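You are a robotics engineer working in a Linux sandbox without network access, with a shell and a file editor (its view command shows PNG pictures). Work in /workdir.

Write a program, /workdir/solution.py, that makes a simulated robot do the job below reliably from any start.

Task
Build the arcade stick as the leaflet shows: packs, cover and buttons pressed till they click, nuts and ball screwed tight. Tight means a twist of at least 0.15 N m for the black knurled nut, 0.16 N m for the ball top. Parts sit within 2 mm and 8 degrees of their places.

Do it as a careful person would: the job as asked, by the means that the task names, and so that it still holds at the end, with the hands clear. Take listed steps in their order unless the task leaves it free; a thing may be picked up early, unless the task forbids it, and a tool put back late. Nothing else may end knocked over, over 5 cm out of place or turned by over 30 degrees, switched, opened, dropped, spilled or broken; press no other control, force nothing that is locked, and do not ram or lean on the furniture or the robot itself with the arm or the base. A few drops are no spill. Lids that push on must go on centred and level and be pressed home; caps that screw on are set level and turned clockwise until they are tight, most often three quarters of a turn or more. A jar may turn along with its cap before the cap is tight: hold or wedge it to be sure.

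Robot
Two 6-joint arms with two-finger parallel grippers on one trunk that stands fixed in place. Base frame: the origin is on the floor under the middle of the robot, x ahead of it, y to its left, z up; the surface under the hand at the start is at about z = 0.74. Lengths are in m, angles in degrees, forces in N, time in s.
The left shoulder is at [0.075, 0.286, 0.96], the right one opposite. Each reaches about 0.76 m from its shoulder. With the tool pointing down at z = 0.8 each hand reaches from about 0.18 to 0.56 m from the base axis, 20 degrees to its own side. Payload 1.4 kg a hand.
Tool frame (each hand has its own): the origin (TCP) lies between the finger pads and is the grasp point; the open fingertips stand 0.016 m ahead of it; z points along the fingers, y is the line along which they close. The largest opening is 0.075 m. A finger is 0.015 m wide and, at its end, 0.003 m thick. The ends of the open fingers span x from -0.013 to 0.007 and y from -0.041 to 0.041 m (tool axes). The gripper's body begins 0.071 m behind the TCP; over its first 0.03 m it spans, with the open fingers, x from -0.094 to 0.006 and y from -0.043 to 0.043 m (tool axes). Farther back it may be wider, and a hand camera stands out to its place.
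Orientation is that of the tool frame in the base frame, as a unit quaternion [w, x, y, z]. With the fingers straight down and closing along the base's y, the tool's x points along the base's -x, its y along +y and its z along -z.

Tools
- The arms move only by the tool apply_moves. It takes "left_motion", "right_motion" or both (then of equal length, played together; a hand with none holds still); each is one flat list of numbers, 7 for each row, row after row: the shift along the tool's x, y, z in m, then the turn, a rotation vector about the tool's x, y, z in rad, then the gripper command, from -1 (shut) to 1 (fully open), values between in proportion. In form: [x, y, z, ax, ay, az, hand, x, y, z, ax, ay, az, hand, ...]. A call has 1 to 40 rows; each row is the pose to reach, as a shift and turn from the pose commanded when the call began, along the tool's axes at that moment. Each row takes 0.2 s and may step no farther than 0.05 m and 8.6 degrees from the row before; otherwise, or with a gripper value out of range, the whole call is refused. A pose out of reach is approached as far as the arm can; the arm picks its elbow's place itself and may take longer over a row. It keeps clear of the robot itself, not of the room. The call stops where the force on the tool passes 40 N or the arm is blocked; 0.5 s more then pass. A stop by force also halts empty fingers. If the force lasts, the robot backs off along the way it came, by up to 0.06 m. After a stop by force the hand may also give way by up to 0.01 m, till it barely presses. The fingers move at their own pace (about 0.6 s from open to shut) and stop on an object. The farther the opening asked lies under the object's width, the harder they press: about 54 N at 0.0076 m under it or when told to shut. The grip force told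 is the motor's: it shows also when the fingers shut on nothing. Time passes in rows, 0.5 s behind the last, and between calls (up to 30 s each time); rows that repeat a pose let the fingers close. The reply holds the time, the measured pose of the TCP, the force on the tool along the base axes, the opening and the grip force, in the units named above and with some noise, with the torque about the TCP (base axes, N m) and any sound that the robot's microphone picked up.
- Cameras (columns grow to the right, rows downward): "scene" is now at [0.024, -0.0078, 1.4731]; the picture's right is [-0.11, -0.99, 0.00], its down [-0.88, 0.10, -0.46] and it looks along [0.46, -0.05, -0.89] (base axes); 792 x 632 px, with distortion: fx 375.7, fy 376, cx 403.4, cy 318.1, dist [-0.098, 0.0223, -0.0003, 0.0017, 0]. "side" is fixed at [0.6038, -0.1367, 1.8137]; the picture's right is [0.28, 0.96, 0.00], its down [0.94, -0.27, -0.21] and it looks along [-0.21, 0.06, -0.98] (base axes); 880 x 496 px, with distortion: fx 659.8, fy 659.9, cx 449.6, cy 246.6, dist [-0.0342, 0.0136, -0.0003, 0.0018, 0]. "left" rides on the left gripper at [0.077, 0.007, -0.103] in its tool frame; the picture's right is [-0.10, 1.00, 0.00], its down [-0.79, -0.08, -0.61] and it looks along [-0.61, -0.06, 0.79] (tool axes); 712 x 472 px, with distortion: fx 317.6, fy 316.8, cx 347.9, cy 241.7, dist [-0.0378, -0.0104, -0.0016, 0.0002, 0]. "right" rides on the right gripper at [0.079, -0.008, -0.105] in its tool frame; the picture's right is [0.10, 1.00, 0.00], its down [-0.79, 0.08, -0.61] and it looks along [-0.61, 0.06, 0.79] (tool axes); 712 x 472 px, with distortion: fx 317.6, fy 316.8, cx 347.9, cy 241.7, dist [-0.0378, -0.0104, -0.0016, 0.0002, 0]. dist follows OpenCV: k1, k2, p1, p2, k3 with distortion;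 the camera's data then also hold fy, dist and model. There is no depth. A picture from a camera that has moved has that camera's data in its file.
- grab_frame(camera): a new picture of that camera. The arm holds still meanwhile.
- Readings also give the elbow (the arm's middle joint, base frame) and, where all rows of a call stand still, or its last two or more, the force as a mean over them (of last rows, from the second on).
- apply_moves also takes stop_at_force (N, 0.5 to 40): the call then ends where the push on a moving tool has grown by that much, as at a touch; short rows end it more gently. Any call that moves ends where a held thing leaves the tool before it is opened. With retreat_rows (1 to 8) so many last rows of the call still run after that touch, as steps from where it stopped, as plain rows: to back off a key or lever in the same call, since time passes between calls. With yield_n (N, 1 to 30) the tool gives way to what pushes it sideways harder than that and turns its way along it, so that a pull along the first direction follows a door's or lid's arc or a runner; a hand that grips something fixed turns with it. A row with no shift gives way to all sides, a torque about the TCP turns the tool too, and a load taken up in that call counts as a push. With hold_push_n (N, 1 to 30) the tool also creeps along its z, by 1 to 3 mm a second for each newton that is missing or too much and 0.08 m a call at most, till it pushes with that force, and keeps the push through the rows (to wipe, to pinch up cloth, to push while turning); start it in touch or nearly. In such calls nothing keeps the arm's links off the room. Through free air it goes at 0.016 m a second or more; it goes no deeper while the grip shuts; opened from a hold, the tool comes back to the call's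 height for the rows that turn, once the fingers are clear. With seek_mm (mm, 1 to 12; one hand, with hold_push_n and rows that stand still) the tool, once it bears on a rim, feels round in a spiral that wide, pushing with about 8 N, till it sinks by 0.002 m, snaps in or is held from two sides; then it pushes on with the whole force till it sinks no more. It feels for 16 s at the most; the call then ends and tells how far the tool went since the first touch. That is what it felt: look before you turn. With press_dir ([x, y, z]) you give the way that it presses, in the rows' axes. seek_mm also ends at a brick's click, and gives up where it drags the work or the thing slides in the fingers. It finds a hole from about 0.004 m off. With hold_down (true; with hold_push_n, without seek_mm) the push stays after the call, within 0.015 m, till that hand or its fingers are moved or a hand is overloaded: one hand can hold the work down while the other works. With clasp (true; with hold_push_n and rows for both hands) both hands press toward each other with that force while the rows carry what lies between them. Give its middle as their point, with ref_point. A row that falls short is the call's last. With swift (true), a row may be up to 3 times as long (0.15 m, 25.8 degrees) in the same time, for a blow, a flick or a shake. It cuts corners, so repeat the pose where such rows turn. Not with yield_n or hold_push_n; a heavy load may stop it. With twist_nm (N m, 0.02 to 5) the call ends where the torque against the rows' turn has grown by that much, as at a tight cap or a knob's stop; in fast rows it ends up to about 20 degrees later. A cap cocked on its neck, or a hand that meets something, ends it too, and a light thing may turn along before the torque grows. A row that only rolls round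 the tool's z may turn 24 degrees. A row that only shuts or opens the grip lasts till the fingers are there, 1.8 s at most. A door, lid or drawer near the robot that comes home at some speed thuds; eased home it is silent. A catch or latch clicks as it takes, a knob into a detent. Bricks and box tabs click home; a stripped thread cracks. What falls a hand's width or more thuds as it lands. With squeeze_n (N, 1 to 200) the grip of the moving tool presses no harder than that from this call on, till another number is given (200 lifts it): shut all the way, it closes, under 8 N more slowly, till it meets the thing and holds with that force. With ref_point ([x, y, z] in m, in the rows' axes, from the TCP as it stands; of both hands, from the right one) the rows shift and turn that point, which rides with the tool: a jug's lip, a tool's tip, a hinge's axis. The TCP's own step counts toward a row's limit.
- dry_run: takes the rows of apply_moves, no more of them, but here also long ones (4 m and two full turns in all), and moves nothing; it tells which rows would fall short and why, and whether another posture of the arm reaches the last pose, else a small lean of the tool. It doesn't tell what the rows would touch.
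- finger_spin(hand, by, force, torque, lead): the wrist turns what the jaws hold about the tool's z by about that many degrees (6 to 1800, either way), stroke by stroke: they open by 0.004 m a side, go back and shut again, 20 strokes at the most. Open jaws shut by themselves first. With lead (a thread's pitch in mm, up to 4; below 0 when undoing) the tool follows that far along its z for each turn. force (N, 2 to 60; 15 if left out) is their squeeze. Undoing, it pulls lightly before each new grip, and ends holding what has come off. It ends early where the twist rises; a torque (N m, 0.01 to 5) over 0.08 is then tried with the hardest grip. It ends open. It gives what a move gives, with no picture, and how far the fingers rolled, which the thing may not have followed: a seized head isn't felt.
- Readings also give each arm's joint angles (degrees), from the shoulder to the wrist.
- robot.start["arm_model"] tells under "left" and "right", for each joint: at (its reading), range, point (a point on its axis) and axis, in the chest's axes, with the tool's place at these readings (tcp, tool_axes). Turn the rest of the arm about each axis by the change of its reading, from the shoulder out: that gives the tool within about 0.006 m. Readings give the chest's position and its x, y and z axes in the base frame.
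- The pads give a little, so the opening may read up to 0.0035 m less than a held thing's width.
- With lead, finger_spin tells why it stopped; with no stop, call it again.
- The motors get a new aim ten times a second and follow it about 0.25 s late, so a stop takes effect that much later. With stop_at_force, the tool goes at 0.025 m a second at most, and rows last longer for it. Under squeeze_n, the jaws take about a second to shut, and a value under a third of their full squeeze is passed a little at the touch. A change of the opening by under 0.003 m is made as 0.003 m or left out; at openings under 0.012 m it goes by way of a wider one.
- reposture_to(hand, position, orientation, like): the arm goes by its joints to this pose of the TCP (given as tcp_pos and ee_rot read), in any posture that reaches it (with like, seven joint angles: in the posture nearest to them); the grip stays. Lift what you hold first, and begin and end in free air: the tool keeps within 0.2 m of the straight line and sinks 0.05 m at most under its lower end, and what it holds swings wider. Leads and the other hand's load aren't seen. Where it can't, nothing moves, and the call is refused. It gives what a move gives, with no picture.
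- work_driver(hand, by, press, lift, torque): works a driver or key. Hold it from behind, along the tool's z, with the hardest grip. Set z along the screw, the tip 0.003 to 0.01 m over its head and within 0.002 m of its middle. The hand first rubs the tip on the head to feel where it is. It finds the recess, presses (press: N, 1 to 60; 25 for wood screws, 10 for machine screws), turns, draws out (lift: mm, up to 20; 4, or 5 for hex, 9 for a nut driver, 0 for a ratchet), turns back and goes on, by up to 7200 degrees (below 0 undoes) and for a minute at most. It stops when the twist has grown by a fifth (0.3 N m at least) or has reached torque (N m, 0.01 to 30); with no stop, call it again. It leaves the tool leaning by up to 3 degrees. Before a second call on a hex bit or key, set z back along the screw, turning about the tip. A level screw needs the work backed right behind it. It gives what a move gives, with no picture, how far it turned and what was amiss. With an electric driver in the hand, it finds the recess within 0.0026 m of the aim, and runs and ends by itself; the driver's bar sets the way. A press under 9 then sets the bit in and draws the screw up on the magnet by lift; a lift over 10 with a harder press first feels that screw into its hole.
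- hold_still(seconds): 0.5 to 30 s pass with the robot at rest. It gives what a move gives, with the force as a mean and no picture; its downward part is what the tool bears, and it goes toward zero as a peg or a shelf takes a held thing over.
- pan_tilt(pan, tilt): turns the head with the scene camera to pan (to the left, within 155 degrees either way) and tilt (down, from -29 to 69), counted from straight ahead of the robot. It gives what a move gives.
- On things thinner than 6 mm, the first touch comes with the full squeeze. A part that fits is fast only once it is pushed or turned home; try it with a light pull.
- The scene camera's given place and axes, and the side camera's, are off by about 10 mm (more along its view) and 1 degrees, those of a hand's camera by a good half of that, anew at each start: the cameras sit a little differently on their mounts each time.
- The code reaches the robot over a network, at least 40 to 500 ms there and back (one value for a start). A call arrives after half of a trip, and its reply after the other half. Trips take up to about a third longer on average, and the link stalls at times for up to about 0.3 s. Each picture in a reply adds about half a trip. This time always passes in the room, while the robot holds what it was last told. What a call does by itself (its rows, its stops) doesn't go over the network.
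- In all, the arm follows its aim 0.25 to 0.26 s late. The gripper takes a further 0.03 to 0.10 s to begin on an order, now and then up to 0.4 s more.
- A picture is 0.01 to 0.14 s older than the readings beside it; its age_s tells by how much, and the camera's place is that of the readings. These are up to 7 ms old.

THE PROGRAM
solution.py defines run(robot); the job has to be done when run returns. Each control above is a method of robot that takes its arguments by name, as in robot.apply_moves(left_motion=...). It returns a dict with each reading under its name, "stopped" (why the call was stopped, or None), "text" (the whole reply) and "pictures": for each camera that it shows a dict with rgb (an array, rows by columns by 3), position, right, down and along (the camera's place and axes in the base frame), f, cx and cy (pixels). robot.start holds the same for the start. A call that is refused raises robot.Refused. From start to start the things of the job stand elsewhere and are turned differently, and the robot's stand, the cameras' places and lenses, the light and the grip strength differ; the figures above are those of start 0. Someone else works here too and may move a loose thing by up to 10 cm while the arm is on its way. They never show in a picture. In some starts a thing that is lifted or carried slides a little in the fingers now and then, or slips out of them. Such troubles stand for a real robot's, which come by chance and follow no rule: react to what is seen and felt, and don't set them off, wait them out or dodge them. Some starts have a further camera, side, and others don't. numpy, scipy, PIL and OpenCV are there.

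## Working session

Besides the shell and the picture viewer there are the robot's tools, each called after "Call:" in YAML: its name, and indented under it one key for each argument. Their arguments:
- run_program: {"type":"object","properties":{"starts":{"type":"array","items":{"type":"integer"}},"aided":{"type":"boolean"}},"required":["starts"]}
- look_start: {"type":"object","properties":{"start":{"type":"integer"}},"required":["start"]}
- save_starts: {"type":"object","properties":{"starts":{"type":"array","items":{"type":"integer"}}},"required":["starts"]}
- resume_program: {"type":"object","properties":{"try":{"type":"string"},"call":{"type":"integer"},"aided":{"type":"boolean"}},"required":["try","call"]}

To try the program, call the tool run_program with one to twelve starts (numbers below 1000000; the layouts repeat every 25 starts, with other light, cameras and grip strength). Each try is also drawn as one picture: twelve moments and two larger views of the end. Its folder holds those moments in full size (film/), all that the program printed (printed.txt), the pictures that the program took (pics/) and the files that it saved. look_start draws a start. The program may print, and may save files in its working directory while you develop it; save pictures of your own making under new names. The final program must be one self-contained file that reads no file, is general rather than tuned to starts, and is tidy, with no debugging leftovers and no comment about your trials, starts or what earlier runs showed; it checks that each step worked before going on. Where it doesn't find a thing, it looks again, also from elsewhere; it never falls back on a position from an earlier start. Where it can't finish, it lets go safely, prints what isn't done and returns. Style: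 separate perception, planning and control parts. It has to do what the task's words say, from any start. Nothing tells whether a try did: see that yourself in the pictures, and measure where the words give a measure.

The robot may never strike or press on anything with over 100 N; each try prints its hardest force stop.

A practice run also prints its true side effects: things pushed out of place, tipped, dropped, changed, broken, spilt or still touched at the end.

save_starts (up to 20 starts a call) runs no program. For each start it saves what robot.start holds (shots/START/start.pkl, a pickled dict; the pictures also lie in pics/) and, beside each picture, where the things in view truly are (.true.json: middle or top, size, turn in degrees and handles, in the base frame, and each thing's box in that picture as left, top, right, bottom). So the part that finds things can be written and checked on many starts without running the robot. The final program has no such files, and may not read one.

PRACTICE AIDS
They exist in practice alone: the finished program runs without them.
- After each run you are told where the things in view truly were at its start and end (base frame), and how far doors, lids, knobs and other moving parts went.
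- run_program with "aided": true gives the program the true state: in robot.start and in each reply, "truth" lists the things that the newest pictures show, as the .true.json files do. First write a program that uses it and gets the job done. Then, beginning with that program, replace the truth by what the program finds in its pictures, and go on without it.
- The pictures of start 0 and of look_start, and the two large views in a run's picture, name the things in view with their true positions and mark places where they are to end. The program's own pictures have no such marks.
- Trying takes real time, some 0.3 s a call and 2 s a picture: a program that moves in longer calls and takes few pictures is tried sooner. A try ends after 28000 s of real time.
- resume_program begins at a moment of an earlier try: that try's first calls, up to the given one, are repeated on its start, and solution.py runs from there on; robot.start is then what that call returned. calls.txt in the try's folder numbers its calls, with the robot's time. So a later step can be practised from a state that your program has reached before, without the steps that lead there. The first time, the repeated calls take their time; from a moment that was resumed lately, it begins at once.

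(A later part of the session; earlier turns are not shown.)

```bash
cd /workdir; python3 -c "
import json,glob,collections
by=collections.defaultdict(list)
for i in range(25):
    seen={}
    for f in glob.glob(f'shots/{i}/pics/*.true.json'):
        for t in json.load(open(f))['things']:
            seen[(t['name'],tuple(t['centre']))]=t
    for (n,c),t in seen.items(): by[n].append((i,c,t['yaw'],t['tilt'],t['foot_top_z'],t['size']))
for n,l in by.items():
    print('==',n,len(l),l[0][5])
    if 'button' in n:
        for e in l:
            if e[3]>1: print('   ',e[:5])
    else:
        print('  '+' | '.join(f'{e[0]}:{e[1][0]:.3f},{e[1][1]:.3f},{e[1][2]:.3f} y{e[2]:.0f} t{e[3]}' for e in l))
"
```

```text
== lever unit 25 [0.054, 0.104, 0.069]
  0:0.445,0.125,0.782 y-90 t0 | 1:0.445,0.325,0.782 y-90 t0 | 2:0.541,0.333,0.782 y-60 t0 | 3:0.545,0.125,0.782 y-90 t0 | 4:0.545,0.125,0.782 y-90 t0 | 5:0.445,0.275,0.782 y-90 t0 | 6:0.445,0.225,0.782 y-90 t0 | 7:0.595,0.175,0.782 y-90 t0 | 8:0.613,0.171,0.782 y-34 t0 | 9:0.445,0.225,0.782 y-90 t0 | 10:0.480,0.245,0.782 y37 t0 | 11:0.495,0.275,0.782 y-90 t0 | 12:0.545,0.175,0.782 y-90 t0 | 13:0.445,0.225,0.782 y-90 t0 | 14:0.595,0.125,0.782 y-90 t0 | 15:0.495,0.225,0.782 y-90 t0 | 16:0.495,0.175,0.782 y-90 t0 | 17:0.495,0.125,0.782 y-90 t0 | 18:0.445,0.325,0.782 y-90 t0 | 19:0.545,0.175,0.782 y-90 t0 | 20:0.545,0.275,0.782 y-90 t0 | 21:0.545,0.175,0.782 y-90 t0 | 22:0.574,0.202,0.782 y-3 t0 | 23:0.445,0.325,0.782 y-90 t0 | 24:0.495,0.275,0.782 y-90 t0
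== shaft sleeve 25 [0.014, 0.014, 0.029]
  0:0.262,-0.114,0.762 y94 t0 | 1:0.387,0.470,0.762 y24 t0 | 2:0.435,0.305,0.762 y-90 t0 | 3:0.454,0.100,0.762 y141 t0 | 4:0.536,0.269,0.762 y93 t0 | 5:0.254,0.209,0.762 y48 t0 | 6:0.538,0.388,0.746 y128 t90 | 7:0.647,0.230,0.762 y178 t0 | 8:0.424,-0.151,0.762 y102 t0 | 9:0.265,-0.051,0.762 y80 t0 | 10:0.376,0.138,0.762 y158 t0 | 11:0.324,0.214,0.762 y127 t0 | 12:0.453,0.345,0.746 y180 t90 | 13:0.282,-0.017,0.762 y-81 t0 | 14:0.465,0.092,0.762 y81 t0 | 15:0.457,0.277,0.762 y-125 t0 | 16:0.496,0.246,0.762 y-172 t0 | 17:0.453,0.205,0.762 y-10 t0 | 18:0.270,0.502,0.746 y7 t90 | 19:0.361,-0.133,0.762 y-73 t0 | 20:0.555,0.326,0.762 y8 t0 | 21:0.640,0.210,0.746 y92 t90 | 22:0.318,0.186,0.755 y115 t0 | 23:0.454,0.499,0.746 y178 t90 | 24:0.314,0.125,0.762 y-154 t0
== dust washer 25 [0.038, 0.038, 0.002]
  0:0.335,0.165,0.758 y-90 t0 | 1:0.335,0.365,0.758 y-90 t0 | 2:0.435,0.365,0.758 y-90 t0 | 3:0.435,0.165,0.758 y-90 t0 | 4:0.435,0.165,0.758 y-90 t0 | 5:0.335,0.315,0.758 y-90 t0 | 6:0.335,0.265,0.758 y-90 t0 | 7:0.485,0.215,0.758 y-90 t0 | 8:0.485,0.165,0.758 y-90 t0 | 9:0.335,0.265,0.758 y-90 t0 | 10:0.335,0.215,0.758 y-90 t0 | 11:0.385,0.315,0.758 y-90 t0 | 12:0.435,0.215,0.758 y-90 t0 | 13:0.335,0.265,0.758 y-90 t0 | 14:0.485,0.165,0.758 y-90 t0 | 15:0.385,0.265,0.758 y-90 t0 | 16:0.385,0.215,0.758 y-90 t0 | 17:0.385,0.165,0.758 y-90 t0 | 18:0.335,0.365,0.758 y-90 t0 | 19:0.435,0.215,0.758 y-90 t0 | 20:0.435,0.315,0.758 y-90 t0 | 21:0.435,0.215,0.758 y-90 t0 | 22:0.435,0.215,0.758 y-90 t0 | 23:0.335,0.365,0.758 y-90 t0 | 24:0.385,0.315,0.758 y-90 t0
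== battery pack 25 [0.048, 0.028, 0.018]
  0:0.450,0.285,0.756 y158 t20 | 1:0.490,0.437,0.757 y-67 t0 | 2:0.557,0.488,0.755 y-171 t21 | 3:0.493,0.288,0.755 y-72 t15 | 4:0.576,0.229,0.757 y1 t0 | 5:0.485,0.368,0.757 y-55 t0 | 6:0.479,0.329,0.757 y-86 t0 | 7:0.483,0.321,0.757 y-32 t0 | 8:0.639,0.262,0.757 y173 t0 | 9:0.482,0.365,0.757 y-61 t0 | 10:0.392,0.342,0.755 y-66 t12 | 11:0.468,0.440,0.755 y136 t14 | 12:0.584,0.288,0.757 y-108 t0 | 13:0.463,0.369,0.757 y-146 t0 | 14:0.639,0.267,0.757 y21 t0 | 15:0.510,0.320,0.757 y90 t0 | 16:0.477,0.340,0.754 y-20 t16 | 17:0.539,0.238,0.757 y-91 t0 | 18:0.454,0.402,0.757 y41 t0 | 19:0.587,0.258,0.757 y131 t0 | 20:0.560,0.370,0.757 y90 t0 | 21:0.594,0.336,0.756 y134 t16 | 22:0.587,0.312,0.757 y-53 t0 | 23:0.485,0.397,0.757 y-38 t0 | 24:0.510,0.370,0.757 y90 t0
== encoder module 25 [0.042, 0.028, 0.018]
  0:0.491,0.185,0.757 y19 t0 | 1:0.397,0.420,0.757 y-90 t0 | 2:0.497,0.420,0.757 y-90 t0 | 3:0.497,0.220,0.757 y-90 t0 | 4:0.483,0.278,0.757 y-92 t0 | 5:0.379,0.422,0.757 y-65 t0 | 6:0.425,0.343,0.757 y4 t0 | 7:0.411,0.137,0.757 y-114 t0 | 8:0.558,0.262,0.757 y-4 t0 | 9:0.421,0.291,0.757 y-58 t0 | 10:0.392,0.207,0.757 y124 t0 | 11:0.382,0.440,0.754 y-3 t25 | 12:0.497,0.270,0.757 y-90 t0 | 13:0.219,0.367,0.755 y-64 t19 | 14:0.577,0.247,0.757 y-106 t0 | 15:0.558,0.386,0.756 y-116 t17 | 16:0.447,0.270,0.757 y-90 t0 | 17:0.454,0.257,0.757 y-100 t0 | 18:0.442,0.489,0.755 y23 t17 | 19:0.489,0.291,0.757 y-93 t0 | 20:0.504,0.420,0.757 y6 t0 | 21:0.503,0.308,0.757 y142 t0 | 22:0.493,0.314,0.757 y0 t0 | 23:0.397,0.420,0.757 y-90 t0 | 24:0.288,0.225,0.757 y88 t0
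== bay cover 25 [0.121, 0.042, 0.014]
  0:0.270,0.190,0.755 y-90 t0 | 1:0.240,0.344,0.755 y84 t0 | 2:0.339,0.256,0.755 y-98 t0 | 3:0.357,0.261,0.755 y-68 t0 | 4:0.370,0.190,0.755 y-90 t0 | 5:0.270,0.340,0.755 y-90 t0 | 6:0.270,0.290,0.755 y-90 t0 | 7:0.420,0.240,0.755 y-90 t0 | 8:0.398,0.220,0.755 y73 t0 | 9:0.270,0.290,0.755 y-90 t0 | 10:0.240,0.249,0.755 y-107 t0 | 11:0.302,0.366,0.755 y-71 t0 | 12:0.370,0.240,0.755 y-90 t0 | 13:0.257,0.264,0.755 y-87 t0 | 14:0.420,0.190,0.755 y-90 t0 | 15:0.289,0.351,0.755 y-78 t0 | 16:0.352,0.331,0.755 y113 t7 | 17:0.320,0.190,0.755 y-90 t0 | 18:0.272,0.355,0.755 y-82 t0 | 19:0.370,0.240,0.755 y-90 t0 | 20:0.347,0.341,0.755 y-75 t0 | 21:0.354,0.258,0.755 y-94 t0 | 22:0.370,0.240,0.755 y-90 t0 | 23:0.270,0.390,0.755 y-90 t0 | 24:0.320,0.340,0.755 y-90 t0
== black knurled nut 50 [0.022, 0.022, 0.014]
  0:0.296,-0.308,0.755 y8 t0 | 0:0.264,0.102,0.755 y-106 t0 | 1:0.253,0.159,0.755 y8 t0 | 1:0.341,0.319,0.755 y83 t0 | 2:0.316,-0.162,0.748 y-172 t14 | 2:0.353,-0.001,0.755 y166 t0 | 3:0.359,0.108,0.755 y127 t0 | 3:0.335,-0.092,0.755 y-118 t0 | 4:0.326,-0.057,0.755 y-20 t0 | 4:0.454,0.107,0.755 y112 t0 | 5:0.245,0.438,0.748 y-127 t15 | 5:0.234,0.017,0.755 y108 t0 | 6:0.261,-0.039,0.755 y48 t0 | 6:0.277,0.053,0.755 y-152 t0 | 7:0.449,-0.238,0.755 y179 t0 | 7:0.575,0.248,0.755 y33 t0 | 8:0.388,0.085,0.755 y-39 t0 | 8:0.492,0.213,0.755 y-104 t0 | 9:0.234,-0.097,0.755 y65 t0 | 9:0.539,0.264,0.751 y-96 t90 | 10:0.232,-0.072,0.755 y-93 t0 | 10:0.212,0.037,0.749 y129 t43 | 11:0.267,0.116,0.750 y-120 t47 | 11:0.280,0.195,0.755 y-67 t0 | 12:0.317,-0.119,0.750 y76 t50 | 12:0.317,0.095,0.750 y90 t51 | 13:0.253,-0.203,0.755 y-7 t0 | 13:0.250,-0.010,0.755 y-1 t0 | 14:0.425,-0.106,0.755 y-59 t0 | 14:0.496,-0.285,0.755 y-15 t0 | 15:0.266,0.046,0.748 y-156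 t15 | 15:0.298,-0.008,0.755 y84 t0 | 16:0.321,0.219,0.755 y-180 t0 | 16:0.316,0.151,0.755 y64 t0 | 17:0.300,-0.219,0.755 y-88 t0 | 17:0.314,-0.177,0.755 y-9 t0 | 18:0.261,-0.097,0.755 y144 t0 | 18:0.266,0.265,0.755 y154 t0 | 19:0.315,0.185,0.749 y-155 t27 | 19:0.313,0.257,0.749 y44 t43 | 20:0.327,0.139,0.755 y-104 t0 | 20:0.359,-0.086,0.755 y175 t0 | 21:0.337,-0.044,0.755 y-129 t0 | 21:0.447,0.329,0.755 y-48 t0 | 22:0.338,-0.233,0.755 y177 t0 | 22:0.373,-0.036,0.755 y168 t0 | 23:0.260,0.170,0.755 y-90 t0 | 23:0.217,0.202,0.750 y-48 t46 | 24:0.309,0.068,0.755 y37 t0 | 24:0.263,0.171,0.751 y-89 t90
== ball top 25 [0.035, 0.035, 0.033]
  0:0.313,0.333,0.757 y159 t155 | 1:0.246,0.448,0.765 y-73 t0 | 2:0.471,0.565,0.758 y55 t33 | 3:0.331,0.158,0.765 y105 t0 | 4:0.433,0.235,0.765 y-90 t0 | 5:0.283,0.510,0.757 y63 t78 | 6:0.333,0.335,0.765 y-90 t0 | 7:0.554,0.425,0.758 y167 t33 | 8:0.496,0.263,0.765 y76 t0 | 9:0.378,0.441,0.757 y131 t180 | 10:0.367,0.271,0.765 y0 t0 | 11:0.687,0.333,0.757 y-152 t0 | 12:0.433,0.285,0.765 y-90 t0 | 13:0.498,0.309,0.765 y-166 t0 | 14:0.400,0.084,0.765 y-56 t0 | 15:0.451,0.444,0.757 y45 t155 | 16:0.298,0.064,0.765 y-2 t0 | 17:0.383,0.235,0.765 y-90 t0 | 18:0.333,0.435,0.765 y-90 t0 | 19:0.433,0.285,0.765 y-90 t0 | 20:0.328,0.213,0.765 y141 t0 | 21:0.371,0.128,0.765 y-171 t0 | 22:0.433,0.285,0.765 y-90 t0 | 23:0.242,0.276,0.765 y-136 t0 | 24:0.406,0.545,0.757 y-105 t0
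== small white button 50 [0.027, 0.027, 0.029]
    (6, (0.511, -0.398, 0.753), 27.0, 85, [0.735, 0.77])
    (7, (0.465, -0.435, 0.753), 158.0, 85, [0.735, 0.771])
    (20, (0.666, -0.285, 0.753), 149.0, 85, [0.737, 0.769])
    (24, (0.559, -0.351, 0.753), -7.0, 85, [0.735, 0.77])
== small orange button 25 [0.027, 0.027, 0.029]
    (13, (0.559, -0.334, 0.753), 90.0, 85, [0.733, 0.773])
== large red button 25 [0.033, 0.033, 0.029]
    (2, (0.436, -0.274, 0.758), 143.0, 21, [0.736, 0.78])
    (5, (0.279, -0.343, 0.756), -28.0, 85, [0.735, 0.776])
    (6, (0.43, -0.395, 0.756), -1.0, 85, [0.735, 0.776])
    (10, (0.557, -0.301, 0.756), 101.0, 85, [0.731, 0.78])
    (19, (0.372, -0.436, 0.756), -11.0, 85, [0.731, 0.78])
    (21, (0.659, -0.296, 0.756), 119.0, 85, [0.735, 0.776])
== large yellow button 25 [0.033, 0.033, 0.029]
    (3, (0.662, -0.407, 0.756), 92.0, 85, [0.735, 0.776])
    (4, (0.659, -0.436, 0.756), -82.0, 85, [0.731, 0.78])
    (9, (0.54, -0.269, 0.758), -56.0, 20, [0.737, 0.78])
    (13, (0.309, -0.379, 0.759), 24.0, 45, [0.733, 0.786])
    (14, (0.544, -0.474, 0.758), 115.0, 20, [0.737, 0.779])
== large green button 25 [0.033, 0.033, 0.029]
    (2, (0.637, -0.193, 0.758), 64.0, 23, [0.736, 0.781])
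    (16, (0.511, -0.424, 0.758), 12.0, 21, [0.738, 0.779])
== large blue button 25 [0.033, 0.033, 0.029]
    (12, (0.407, -0.442, 0.756), -5.0, 85, [0.735, 0.776])
    (14, (0.689, -0.418, 0.758), 130.0, 21, [0.736, 0.78])
    (15, (0.262, -0.087, 0.758), -98.0, 22, [0.738, 0.779])
    (16, (0.333, -0.424, 0.758), 171.0, 21, [0.738, 0.779])
    (17, (0.608, -0.453, 0.756), 93.0, 85, [0.735, 0.776])
    (24, (0.426, -0.324, 0.758), 108.0, 21, [0.737, 0.779])
```

View /workdir/v/side_b.png

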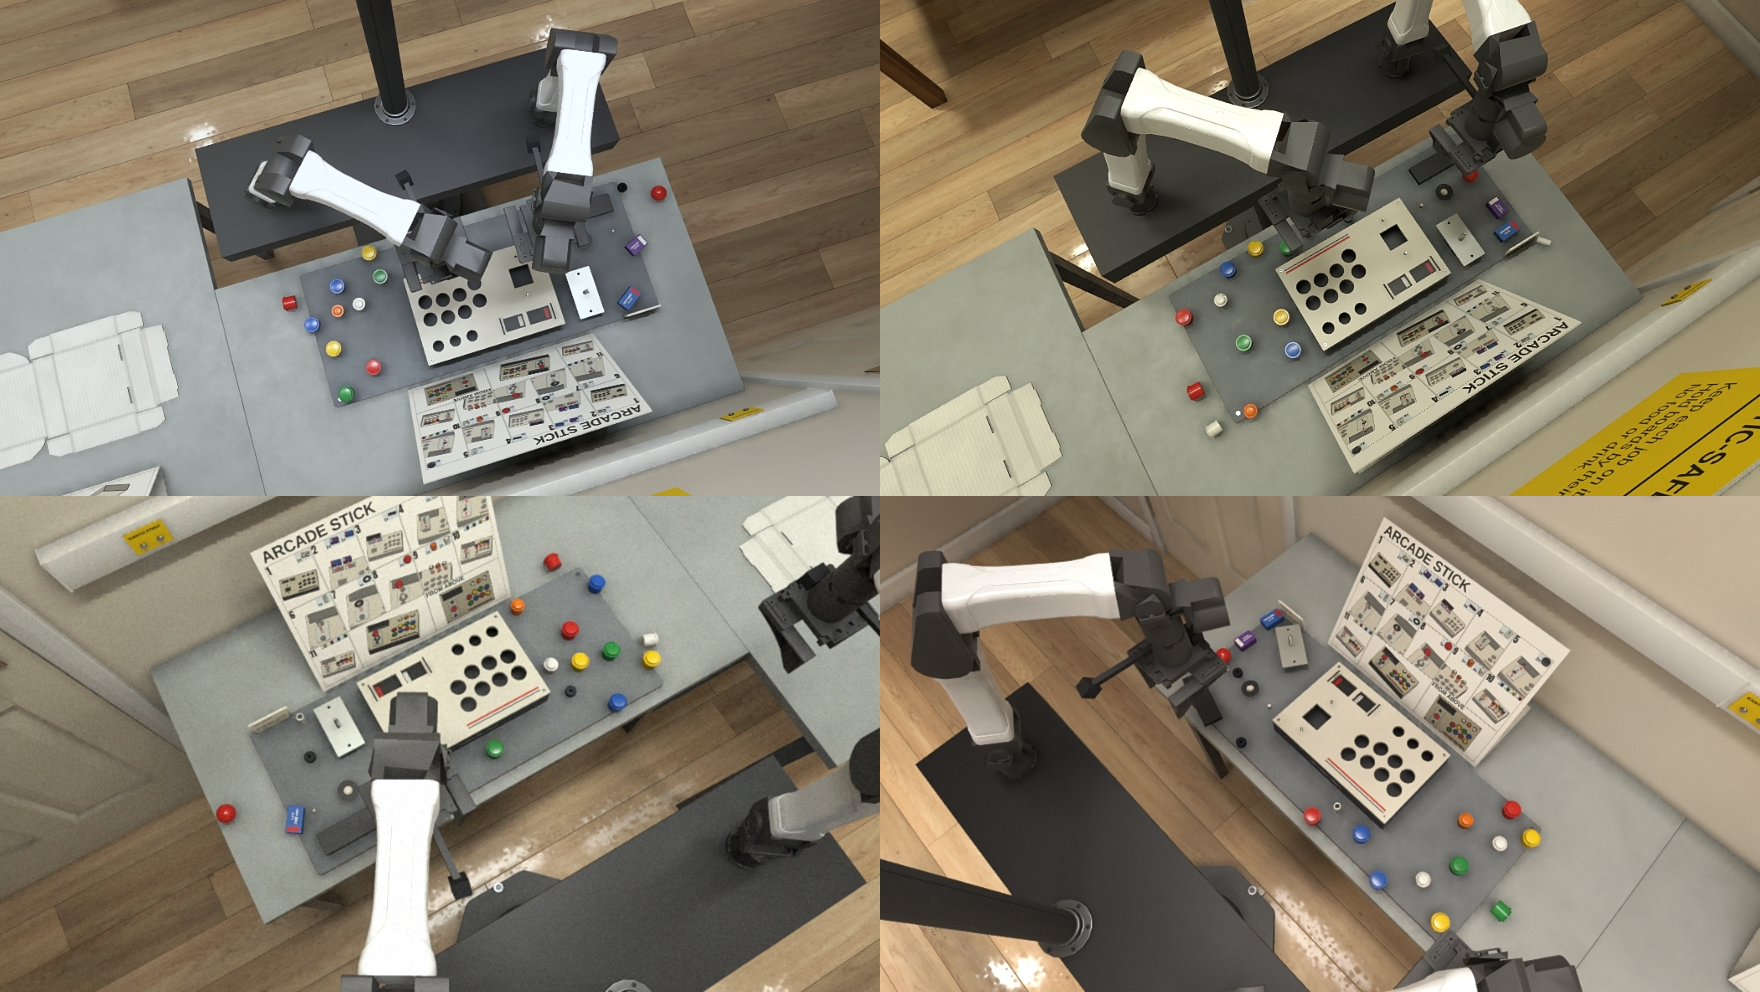

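```bash
mkdir -p /workdir/dev && cd /workdir && cat > dev/base0.py <<'EOF'
import numpy as np, pickle, time
from scipy.spatial.transform import Rotation as Rot

def quat_R(q): return Rot.from_quat([q[1],q[2],q[3],q[0]]).as_matrix()
def R_quat(R):
    q=Rot.from_matrix(R).as_quat(); return [q[3],q[0],q[1],q[2]]
DOWN=np.diag([-1.,1.,-1.])
def rz(d): return Rot.from_euler('z',d,degrees=True).as_matrix()
def ry(d): return Rot.from_euler('y',d,degrees=True).as_matrix()
def rx(d): return Rot.from_euler('x',d,degrees=True).as_matrix()
def ori(yaw=0,pitch=0): return rz(yaw)@ry(-pitch)@DOWN
LOG=[]
class Arm:
    def __init__(s,robot,hand):
        s.r=robot; s.h=hand; s.last=robot.start
        s.p=np.array(robot.start[hand+'_tcp_pos']); s.R=quat_R(robot.start[hand+'_ee_rot']); s.g=1.0
    def meas(s): return np.array(s.last[s.h+'_tcp_pos']), quat_R(s.last[s.h+'_ee_rot'])
    def goto(s,p,R=None,g=None,step=0.04,hold=0,**kw):
        p=np.array(p,float); R=s.R if R is None else R; g=s.g if g is None else g
        d=s.R.T@(p-s.p); w=Rot.from_matrix(s.R.T@R).as_rotvec()
        n=max(1,int(np.ceil(max(np.linalg.norm(d)/step,np.degrees(np.linalg.norm(w))/8))))
        rows=[]
        for i in list(range(1,n+1))+[n]*hold: rows+=list(d*i/n)+list(w*i/n)+[g]
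        s.last=s.r.apply_moves(**{s.h+'_motion':[float(x) for x in rows]},**kw)
        s.p,s.R,s.g=p,R,g
        pm,Rm=s.meas()
        print(s.h,'goto',np.round(p,4),'err mm',np.round((pm-p)*1000,1),'deg',np.round(np.degrees(Rot.from_matrix(Rm@R.T).as_rotvec()),1),'F',s.last[s.h+'_wrist_force'],'q',s.last[s.h+'_joint angles'],'stop',s.last['stopped'],'pics',list(s.last['pictures']))
        return s.last
def grab(robot,cam,tag=''):
    r=robot.grab_frame(camera=cam); LOG.append((tag,cam,r)); return r
def dump(name='log.pkl'): pickle.dump(LOG,open(name,'wb'))
EOF
cat > dev/e1.py <<'EOF'
def run(robot):
    L,R=Arm(robot,'left'),Arm(robot,'right')
    print([m for m in dir(robot) if not m.startswith('_')])
    r=R.goto([0.25,-0.5,1.0],ori(-30))
    print(r['text']); print({k:v for k,v in r.items() if k not in('text','pictures')})
    L.goto([0.25,0.5,1.0],ori(30))
    r=grab(robot,'scene'); print(r['text']); print(r.keys())
    r=robot.pan_tilt(pan=0,tilt=55); print(r['text'])
    grab(robot,'scene')
    L.goto([0.3,0.1,1.0],ori(0,30))
    for y in (0.04,-0.07,-0.18):
        for z,x in ((0.96,0.50),(0.87,0.47)):
            L.goto([x,y,z],ori(0,50)); grab(robot,'left')
    L.goto([0.3,0.1,1.0],ori(0,30))
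    dump()
EOF
cat dev/base0.py dev/e1.py > solution.py
python3 - <<'EOF'
import json,numpy as np,cv2
def cam(f):
    c=json.load(open(f)); return c
def ray(c,uv):
    K=np.array([[c['f'],0,c['cx']],[0,c['fy'],c['cy']],[0,0,1]])
    x=cv2.undistortPoints(np.array([[uv]],float),K,np.array(c['dist']))[0,0]
    d=x[0]*np.array(c['right'])+x[1]*np.array(c['down'])+np.array(c['along']); return np.array(c['position']),d/np.linalg.norm(d)
s=cam('/workdir/shots/0/pics/000_side.json'); h=cam('/workdir/shots/0/pics/000_scene.json')
def tri(a,b):
    A=sum(np.eye(3)-np.outer(d,d) for o,d in (a,b)); B=sum((np.eye(3)-np.outer(d,d))@o for o,d in (a,b)); return np.linalg.solve(A,B)
print(tri(ray(s,(671,403)),ray(h,(306,139))))
for uv,z in (((598,305),0.745),((336,378),0.745),((514,179),0.79),((333,226),0.79),((362,343),0.79),((549,293),0.79),((491,226),0.79)):
    o,d=ray(s,uv); print(o+d*(z-o[2])/d[2])
EOF
```

```text
[0.69316134 0.11622476 0.99005434]
[0.539606   0.13393456 0.745     ]
[ 0.53291366 -0.30466669  0.745     ]
[0.30914188 0.05880929 0.79      ]
[ 0.30263926 -0.24313214  0.79      ]
[ 0.49567463 -0.24580193  0.79      ]
[0.50277621 0.05503768 0.79      ]
[ 3.73917063e-01 -2.52505828e-04  7.90000000e-01]
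```

```bash
cd /workdir && sed -i 's/((0.96,0.50),(0.87,0.47))/((0.97,0.57),(0.88,0.52))/; s/ori(0,50)/ori(0,42)/; s/for y in (0.04,-0.07,-0.18)/for y in (0.05,-0.04,-0.13,-0.22)/' dev/e1.py && cat dev/base0.py dev/e1.py > solution.py
```

```text
(no output)
```

Call:
run_program:
  starts: [0]
  aided: true

```text
start 0: the program ran to its end; ended at 26 s after 23 calls; force stops 0; side effects: none; picture: runs/003_start0/film.png
truly, at the start (base frame, m): lever unit middle [0.445, 0.125, 0.782], turned -90.0 degrees; shaft sleeve middle [0.262, -0.114, 0.762], turned 94.0 degrees; dust washer middle [0.335, 0.165, 0.758], turned -90.0 degrees; battery pack middle [0.45, 0.285, 0.756], turned 158.0 degrees; encoder module middle [0.491, 0.185, 0.757], turned 19.0 degrees; bay cover middle [0.27, 0.19, 0.755], turned -90.0 degrees; black knurled nut middle [0.296, -0.308, 0.755], turned 8.0 degrees; black knurled nut middle [0.264, 0.102, 0.755], turned -106.0 degrees; ball top middle [0.313, 0.333, 0.757], turned 159.0 degrees; small white button middle [0.407, -0.457, 0.762], turned -88.0 degrees; small orange button middle [0.228, -0.199, 0.762], turned 93.0 degrees; small white button middle [0.254, -0.441, 0.762], turned 30.0 degrees; large red button middle [0.468, -0.351, 0.762], turned 3.0 degrees; large yellow button middle [0.313, -0.438, 0.762], turned 146.0 degrees; large green button middle [0.404, -0.359, 0.762], turned 173.0 degrees; large blue button middle [0.246, -0.343, 0.762], turned 140.0 degrees
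truly, at the end (base frame, m): lever unit middle [0.445, 0.125, 0.782], turned -90.0 degrees; shaft sleeve middle [0.262, -0.114, 0.762], turned 94.0 degrees; dust washer middle [0.335, 0.165, 0.758], turned -90.0 degrees; battery pack middle [0.45, 0.285, 0.756], turned 158.0 degrees; encoder module middle [0.491, 0.185, 0.757], turned 19.0 degrees; bay cover middle [0.27, 0.19, 0.755], turned -90.0 degrees; black knurled nut middle [0.296, -0.308, 0.755], turned 8.0 degrees; black knurled nut middle [0.264, 0.102, 0.755], turned -106.0 degrees; ball top middle [0.313, 0.333, 0.757], turned 159.0 degrees; small white button middle [0.407, -0.457, 0.762], turned -88.0 degrees; small orange button middle [0.228, -0.199, 0.762], turned 93.0 degrees; small white button middle [0.254, -0.441, 0.762], turned 30.0 degrees; large red button middle [0.468, -0.351, 0.762], turned 3.0 degrees; large yellow button middle [0.313, -0.438, 0.762], turned 146.0 degrees; large green button middle [0.404, -0.359, 0.762], turned 173.0 degrees; large blue button middle [0.246, -0.343, 0.762], turned 140.0 degrees
6] deg [0.6 0.1 0.3] F [-1.8, -2.6, -1.0] q [-43.7, 9.9, 0.0, 89.4, 80.4, 90.6, -13.4] stop None pics []
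taken
dict_keys(['stopped', 'text', 'taken', 'truth', 'pictures'])
t: 7.0
left_tcp_pos: [0.2514, 0.4993, 0.9994]
left_ee_rot: [0.001, -0.261, 0.965, 0.006]
left_wrist_force: [-1.4, -1.6, -1.5]
left_ft_torque: [0.09, -0.01, 0.02]
left_gripper_width: 0.075
left_grasp_force: 0.1
left_joint angles: [-43.7, 9.9, 0.0, 89.3, 80.3, 90.6, -13.4]
left_elbow: [0.1069, 0.345, 1.2201]
right_tcp_pos: [0.2466, -0.4977, 1.0023]
right_ee_rot: [-0.002, 0.262, 0.965, -0.002]
right_wrist_force: [-0.7, 0.7, -0.5]
right_ft_torque: [0.03, 0.03, -0.01]
right_gripper_width: 0.075
right_grasp_force: 0.1
right_joint angles: [-44.2, 9.5, 0.0, 89.2, 81.4, 90.3, -13.8]
right_elbow: [0.1062, -0.344, 1.22]
chest position: [-0.0001, -0.0, 0.9599]
chest axes: [[1.0, 0.0, 0.0], [0.0, 1.0, 0.0], [0.0, 0.0, 1.0]]
head pan, tilt: [-0.1, 55.0]
left goto [0.3 0.1 1. ] err mm [-3.2  5.6 -5.2] deg [ 0.5  0.7 -0.1] F [-0.8, 2.2, -1.6] q [45.3, -5.2, 0.0, 107.2, 56.7, 110.6, 41.2] stop None pics []
left goto [0.57 0.05 0.97] err mm [-3.  -0.9  3.3] deg [-0.3 -0.5  0.5] F [-5.7, 4.0, -3.0] q [30.4, 42.7, 0.0, 54.3, 44.8, 110.0, 23.9] stop None pics []
left goto [0.52 0.05 0.88] err mm [-1.2  1.4 -5.6] deg [ 0.4  1.  -0.1] F [0.2, -0.2, -1.8] q [33.1, 36.2, 0.0, 87.2, 20.7, 111.2, 25.8] stop None pics []
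left goto [ 0.57 -0.04  0.97] err mm [-5.9 12.4 -2.5] deg [-1.1 -1.1 -0.3] F [-0.4, 0.7, 1.0] q [37.5, 63.7, 0.0, 16.3, 62.7, 113.7, 29.6] stop None pics []
left goto [ 0.52 -0.04  0.88] err mm [ -5.3  15.1 -20.8] deg [ 0.3  0.8 -0.1] F [3.7, -3.8, -0.2] q [40.7, 47.3, 0.0, 71.1, 28.0, 115.5, 32.6] stop None pics []
left goto [ 0.57 -0.13  0.97] err mm [-28.5  54.9 -42.1] deg [-1.3 -0.9 -0.2] F [-0.9, 0.6, 0.6] q [42.9, 68.2, 0.0, 16.6, 60.2, 116.7, 34.5] stop None pics []
left goto [ 0.52 -0.13  0.88] err mm [-30.4  53.4 -56.5] deg [-0.1  0.1 -0. ] F [4.6, -4.4, -0.2] q [47.0, 54.5, 0.0, 66.3, 27.6, 119.2, 38.5] stop None pics []
left goto [ 0.57 -0.22  0.97] err mm [-55.2 100.4 -90. ] deg [-1.4 -1.1 -0.4] F [-1.3, 2.1, 0.6] q [48.1, 73.2, 0.0, 17.4, 56.5, 119.5, 39.3] stop None pics []
left goto [ 0.52 -0.22  0.88] err mm [-28.8 101.3 -68.3] deg [-1.8 -6.3  2. ] F [4.8, -3.7, 5.7] q [51.1, 61.2, 0.0, 59.0, 24.7, 125.6, 42.3] stop None pics []
left goto [0.3 0.1 1. ] err mm [-52.5  98.5 -99. ] deg [-0.4 -1.3  0.1] F [0.3, -1.8, 0.2] q [35.9, -28.7, 0.0, 146.1, 36.3, 107.5, 32.0] stop None pics []
```

```bash
cd /workdir; ls -R runs | head -70; cat runs/003_start0/calls.txt | cut -c1-200 | head -30; head -c 2500 runs/003_start0/printed.txt
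```

```text
runs:
003_start0

runs/003_start0:
calls.txt
film
film.png
log.pkl
pics
printed.txt
solution.py

runs/003_start0/film:
00_0s.png
01_6s.png
02_6s.png
03_6s.png
04_7s.png
05_7s.png
06_12s.png
07_12s.png
08_18s.png
09_25s.png
10_25s.png
11_26s.png

runs/003_start0/pics:
000_left.json
000_left.png
000_right.json
000_right.png
000_scene.json
000_scene.png
000_side.json
000_side.png
004_scene.json
004_scene.png
006_scene.json
006_scene.png
009_left.json
009_left.png
012_left.json
012_left.png
014_left.json
014_left.png
016_left.json
016_left.png
019_left.json
019_left.png
021_left.json
021_left.png
023_left.json
023_left.png
025_left.json
025_left.png
1 2.7 s apply_moves
2 5.5 s apply_moves
3 5.7 s grab_frame
4 7.0 s pan_tilt
5 7.1 s grab_frame
6 10.1 s apply_moves
7 12.1 s apply_moves
8 12.3 s grab_frame
9 13.6 s apply_moves
10 13.7 s grab_frame
11 15.2 s apply_moves
12 15.4 s grab_frame
13 16.7 s apply_moves
14 16.9 s grab_frame
15 18.2 s apply_moves
16 18.3 s grab_frame
17 19.7 s apply_moves
18 19.8 s grab_frame
19 21.0 s apply_moves
20 21.1 s grab_frame
21 22.4 s apply_moves
22 22.5 s grab_frame
23 25.5 s apply_moves
['Refused', 'start']
right goto [ 0.25 -0.5   1.  ] err mm [-3.5  2.7  2.2] deg [-0.   0.4 -0.3] F [-1.7, 3.3, -1.6] q [-44.2, 9.5, 0.0, 89.3, 81.4, 90.3, -13.9] stop None pics []
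t: 2.7
left_tcp_pos: [0.264, 0.0728, 0.9839]
left_ee_rot: [0.004, 0.002, 1.0, -0.002]
left_wrist_force: [-0.3, 0.4, -0.7]
left_ft_torque: [-0.01, 0.03, 0.0]
left_gripper_width: 0.075
left_grasp_force: 0.0
left_joint angles: [42.6, 13.6, 0.0, 88.3, 77.6, 90.2, 42.4]
left_elbow: [0.121, 0.2441, 1.217]
right_tcp_pos: [0.2465, -0.4973, 1.0022]
right_ee_rot: [-0.003, 0.261, 0.965, -0.001]
right_wrist_force: [-1.7, 3.3, -1.6]
right_ft_torque: [-0.03, 0.01, -0.03]
right_gripper_width: 0.075
right_grasp_force: 0.1
right_joint angles: [-44.2, 9.5, 0.0, 89.3, 81.4, 90.3, -13.9]
right_elbow: [0.1062, -0.344, 1.22]
right joints allow a turn about the tool's z of: [140.0, -100.0]
chest position: [-0.0001, -0.0, 0.9599]
chest axes: [[1.0, 0.0, 0.0], [0.0, 1.0, 0.0], [0.0, 0.0, 1.0]]
head pan, tilt: [-6.3, 62.7]
{'stopped': None, 't': 2.7, 'left_tcp_pos': [0.264, 0.0728, 0.9839], 'left_ee_rot': [0.004, 0.002, 1.0, -0.002], 'left_wrist_force': [-0.3, 0.4, -0.7], 'left_ft_torque': [-0.01, 0.03, 0.0], 'left_gripper_width': 0.075, 'left_grasp_force': 0.0, 'left_joint angles': [42.6, 13.6, 0.0, 88.3, 77.6, 90.2, 42.4], 'left_elbow': [0.121, 0.2441, 1.217], 'right_tcp_pos': [0.2465, -0.4973, 1.0022], 'right_ee_rot': [-0.003, 0.261, 0.965, -0.001], 'right_wrist_force': [-1.7, 3.3, -1.6], 'right_ft_torque': [-0.03, 0.01, -0.03], 'right_gripper_width': 0.075, 'right_grasp_force': 0.1, 'right_joint angles': [-44.2, 9.5, 0.0, 89.3, 81.4, 90.3, -13.9], 'right_elbow': [0.1062, -0.344, 1.22], "right joints allow a turn about the tool's z of": [140.0, -100.0], 'chest position': [-0.0001, -0.0, 0.9599], 'chest axes': [[1.0, 0.0, 0.0], [0.0, 1.0, 0.0], [0.0, 0.0, 1.0]], 'head pan, tilt': [-6.3, 62.7], 'truth': [{'name': 'lever unit', 'centre': [0.445, 0.125, 0.782], 'size': [0.054, 0.104, 0.069], 'yaw':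 -90.0, 'tilt': 0, 'foot_top_z': [0.748, 0.817]}, {'name': 'shaft sleeve', 'centre': [0.262, -0.114, 0.762], 'size': [0.014, 0.014, 0.029], 'yaw': 94.0, 'tilt': 0, 'foot_top_z': [0.748, 0.777]}, {'name': 'dust washer', 'centre': [0.335, 0.165, 0.758], 'size': [0.038, 0.038, 0.002], 'yaw': -90.0, 'tilt': 0, 'foot_top_z': [0.757, 0.759]}, {'name': 'battery pack', 'centre': [0.45, 0.285, 0.756], 'size': [0.048, 0.028, 0.018], 'yaw': 158.0, 'tilt': 20, 'foot_top_z': [0.74, 0.772]}, {'name': 'encoder module', 'centre'
```

View /workdir/runs/003_start0/film.png

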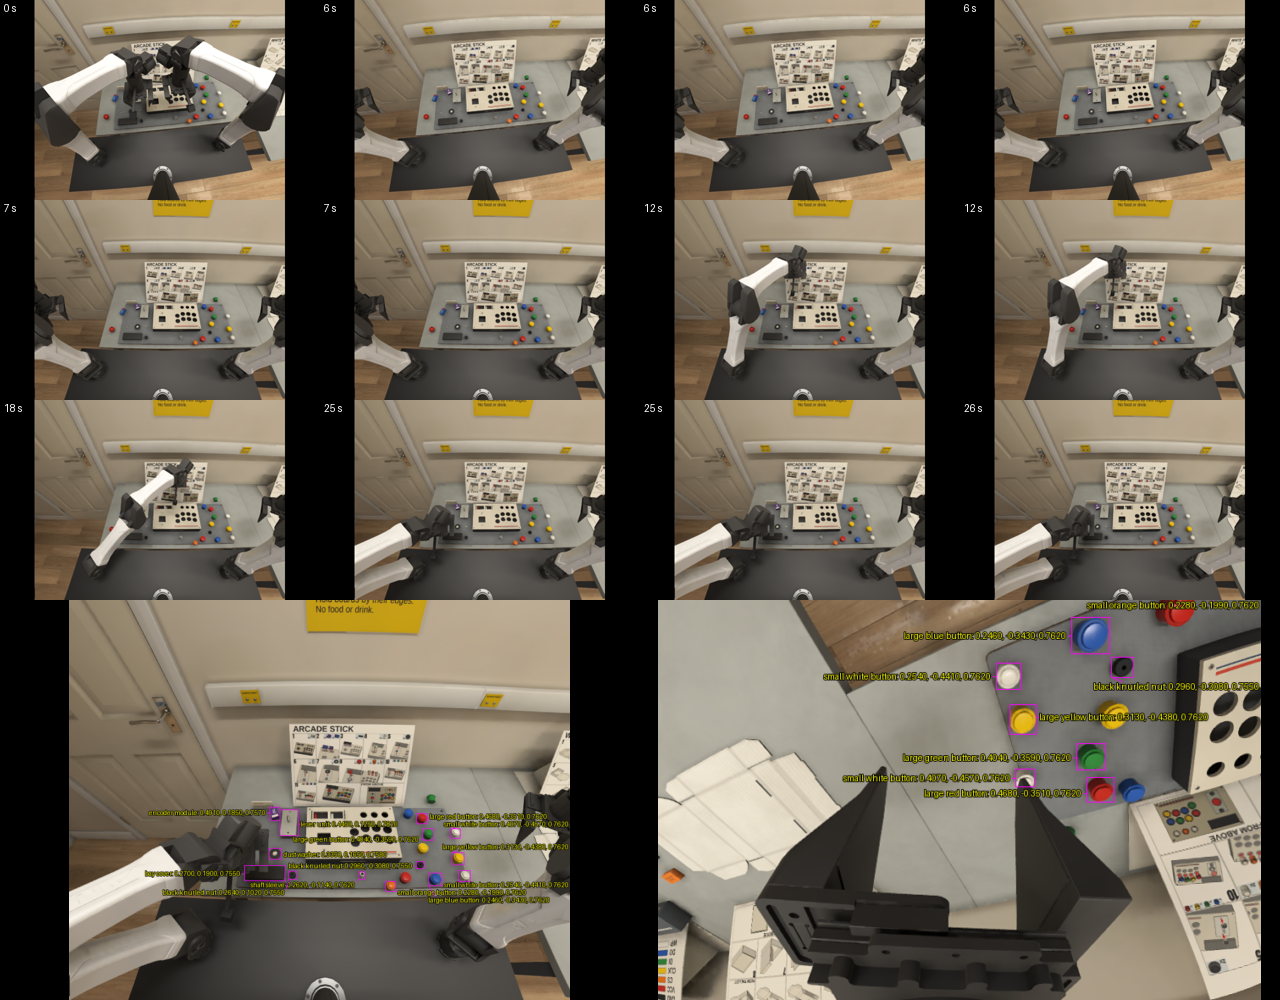

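```bash
cd /workdir; cat > dev/mont.py <<'EOF'
import sys,cv2,numpy as np
# usage: mont.py out cols scale [r] files...
out,cols,sc=sys.argv[1],int(sys.argv[2]),float(sys.argv[3]); fs=sys.argv[4:]
rot=fs[0]=='r'
if rot: fs=fs[1:]
crop=None
if fs[0].startswith('c:'): crop=list(map(int,fs[0][2:].split(','))); fs=fs[1:]
ims=[]
for f in fs:
    im=cv2.imread(f)
    if crop: im=im[crop[1]:crop[3],crop[0]:crop[2]]
    if rot: im=im[::-1,::-1]
    im=cv2.resize(np.ascontiguousarray(im),None,fx=sc,fy=sc,interpolation=cv2.INTER_CUBIC if sc>1 else cv2.INTER_AREA)
    cv2.putText(im,f.split('/')[-1][:-4],(3,14),0,0.45,(0,255,255),1); ims.append(im)
h=max(i.shape[0] for i in ims); w=max(i.shape[1] for i in ims)
rows=(len(ims)+cols-1)//cols
M=np.zeros((rows*h,cols*w,3),np.uint8)
for k,im in enumerate(ims): M[k//cols*h:k//cols*h+im.shape[0],k%cols*w:k%cols*w+im.shape[1]]=im
cv2.imwrite(out,M)
EOF
P=runs/003_start0/pics; python3 dev/mont.py v/a.png 2 1.3 r $P/009_left.png $P/014_left.png $P/012_left.png $P/016_left.png
```

```text
(no output)
```

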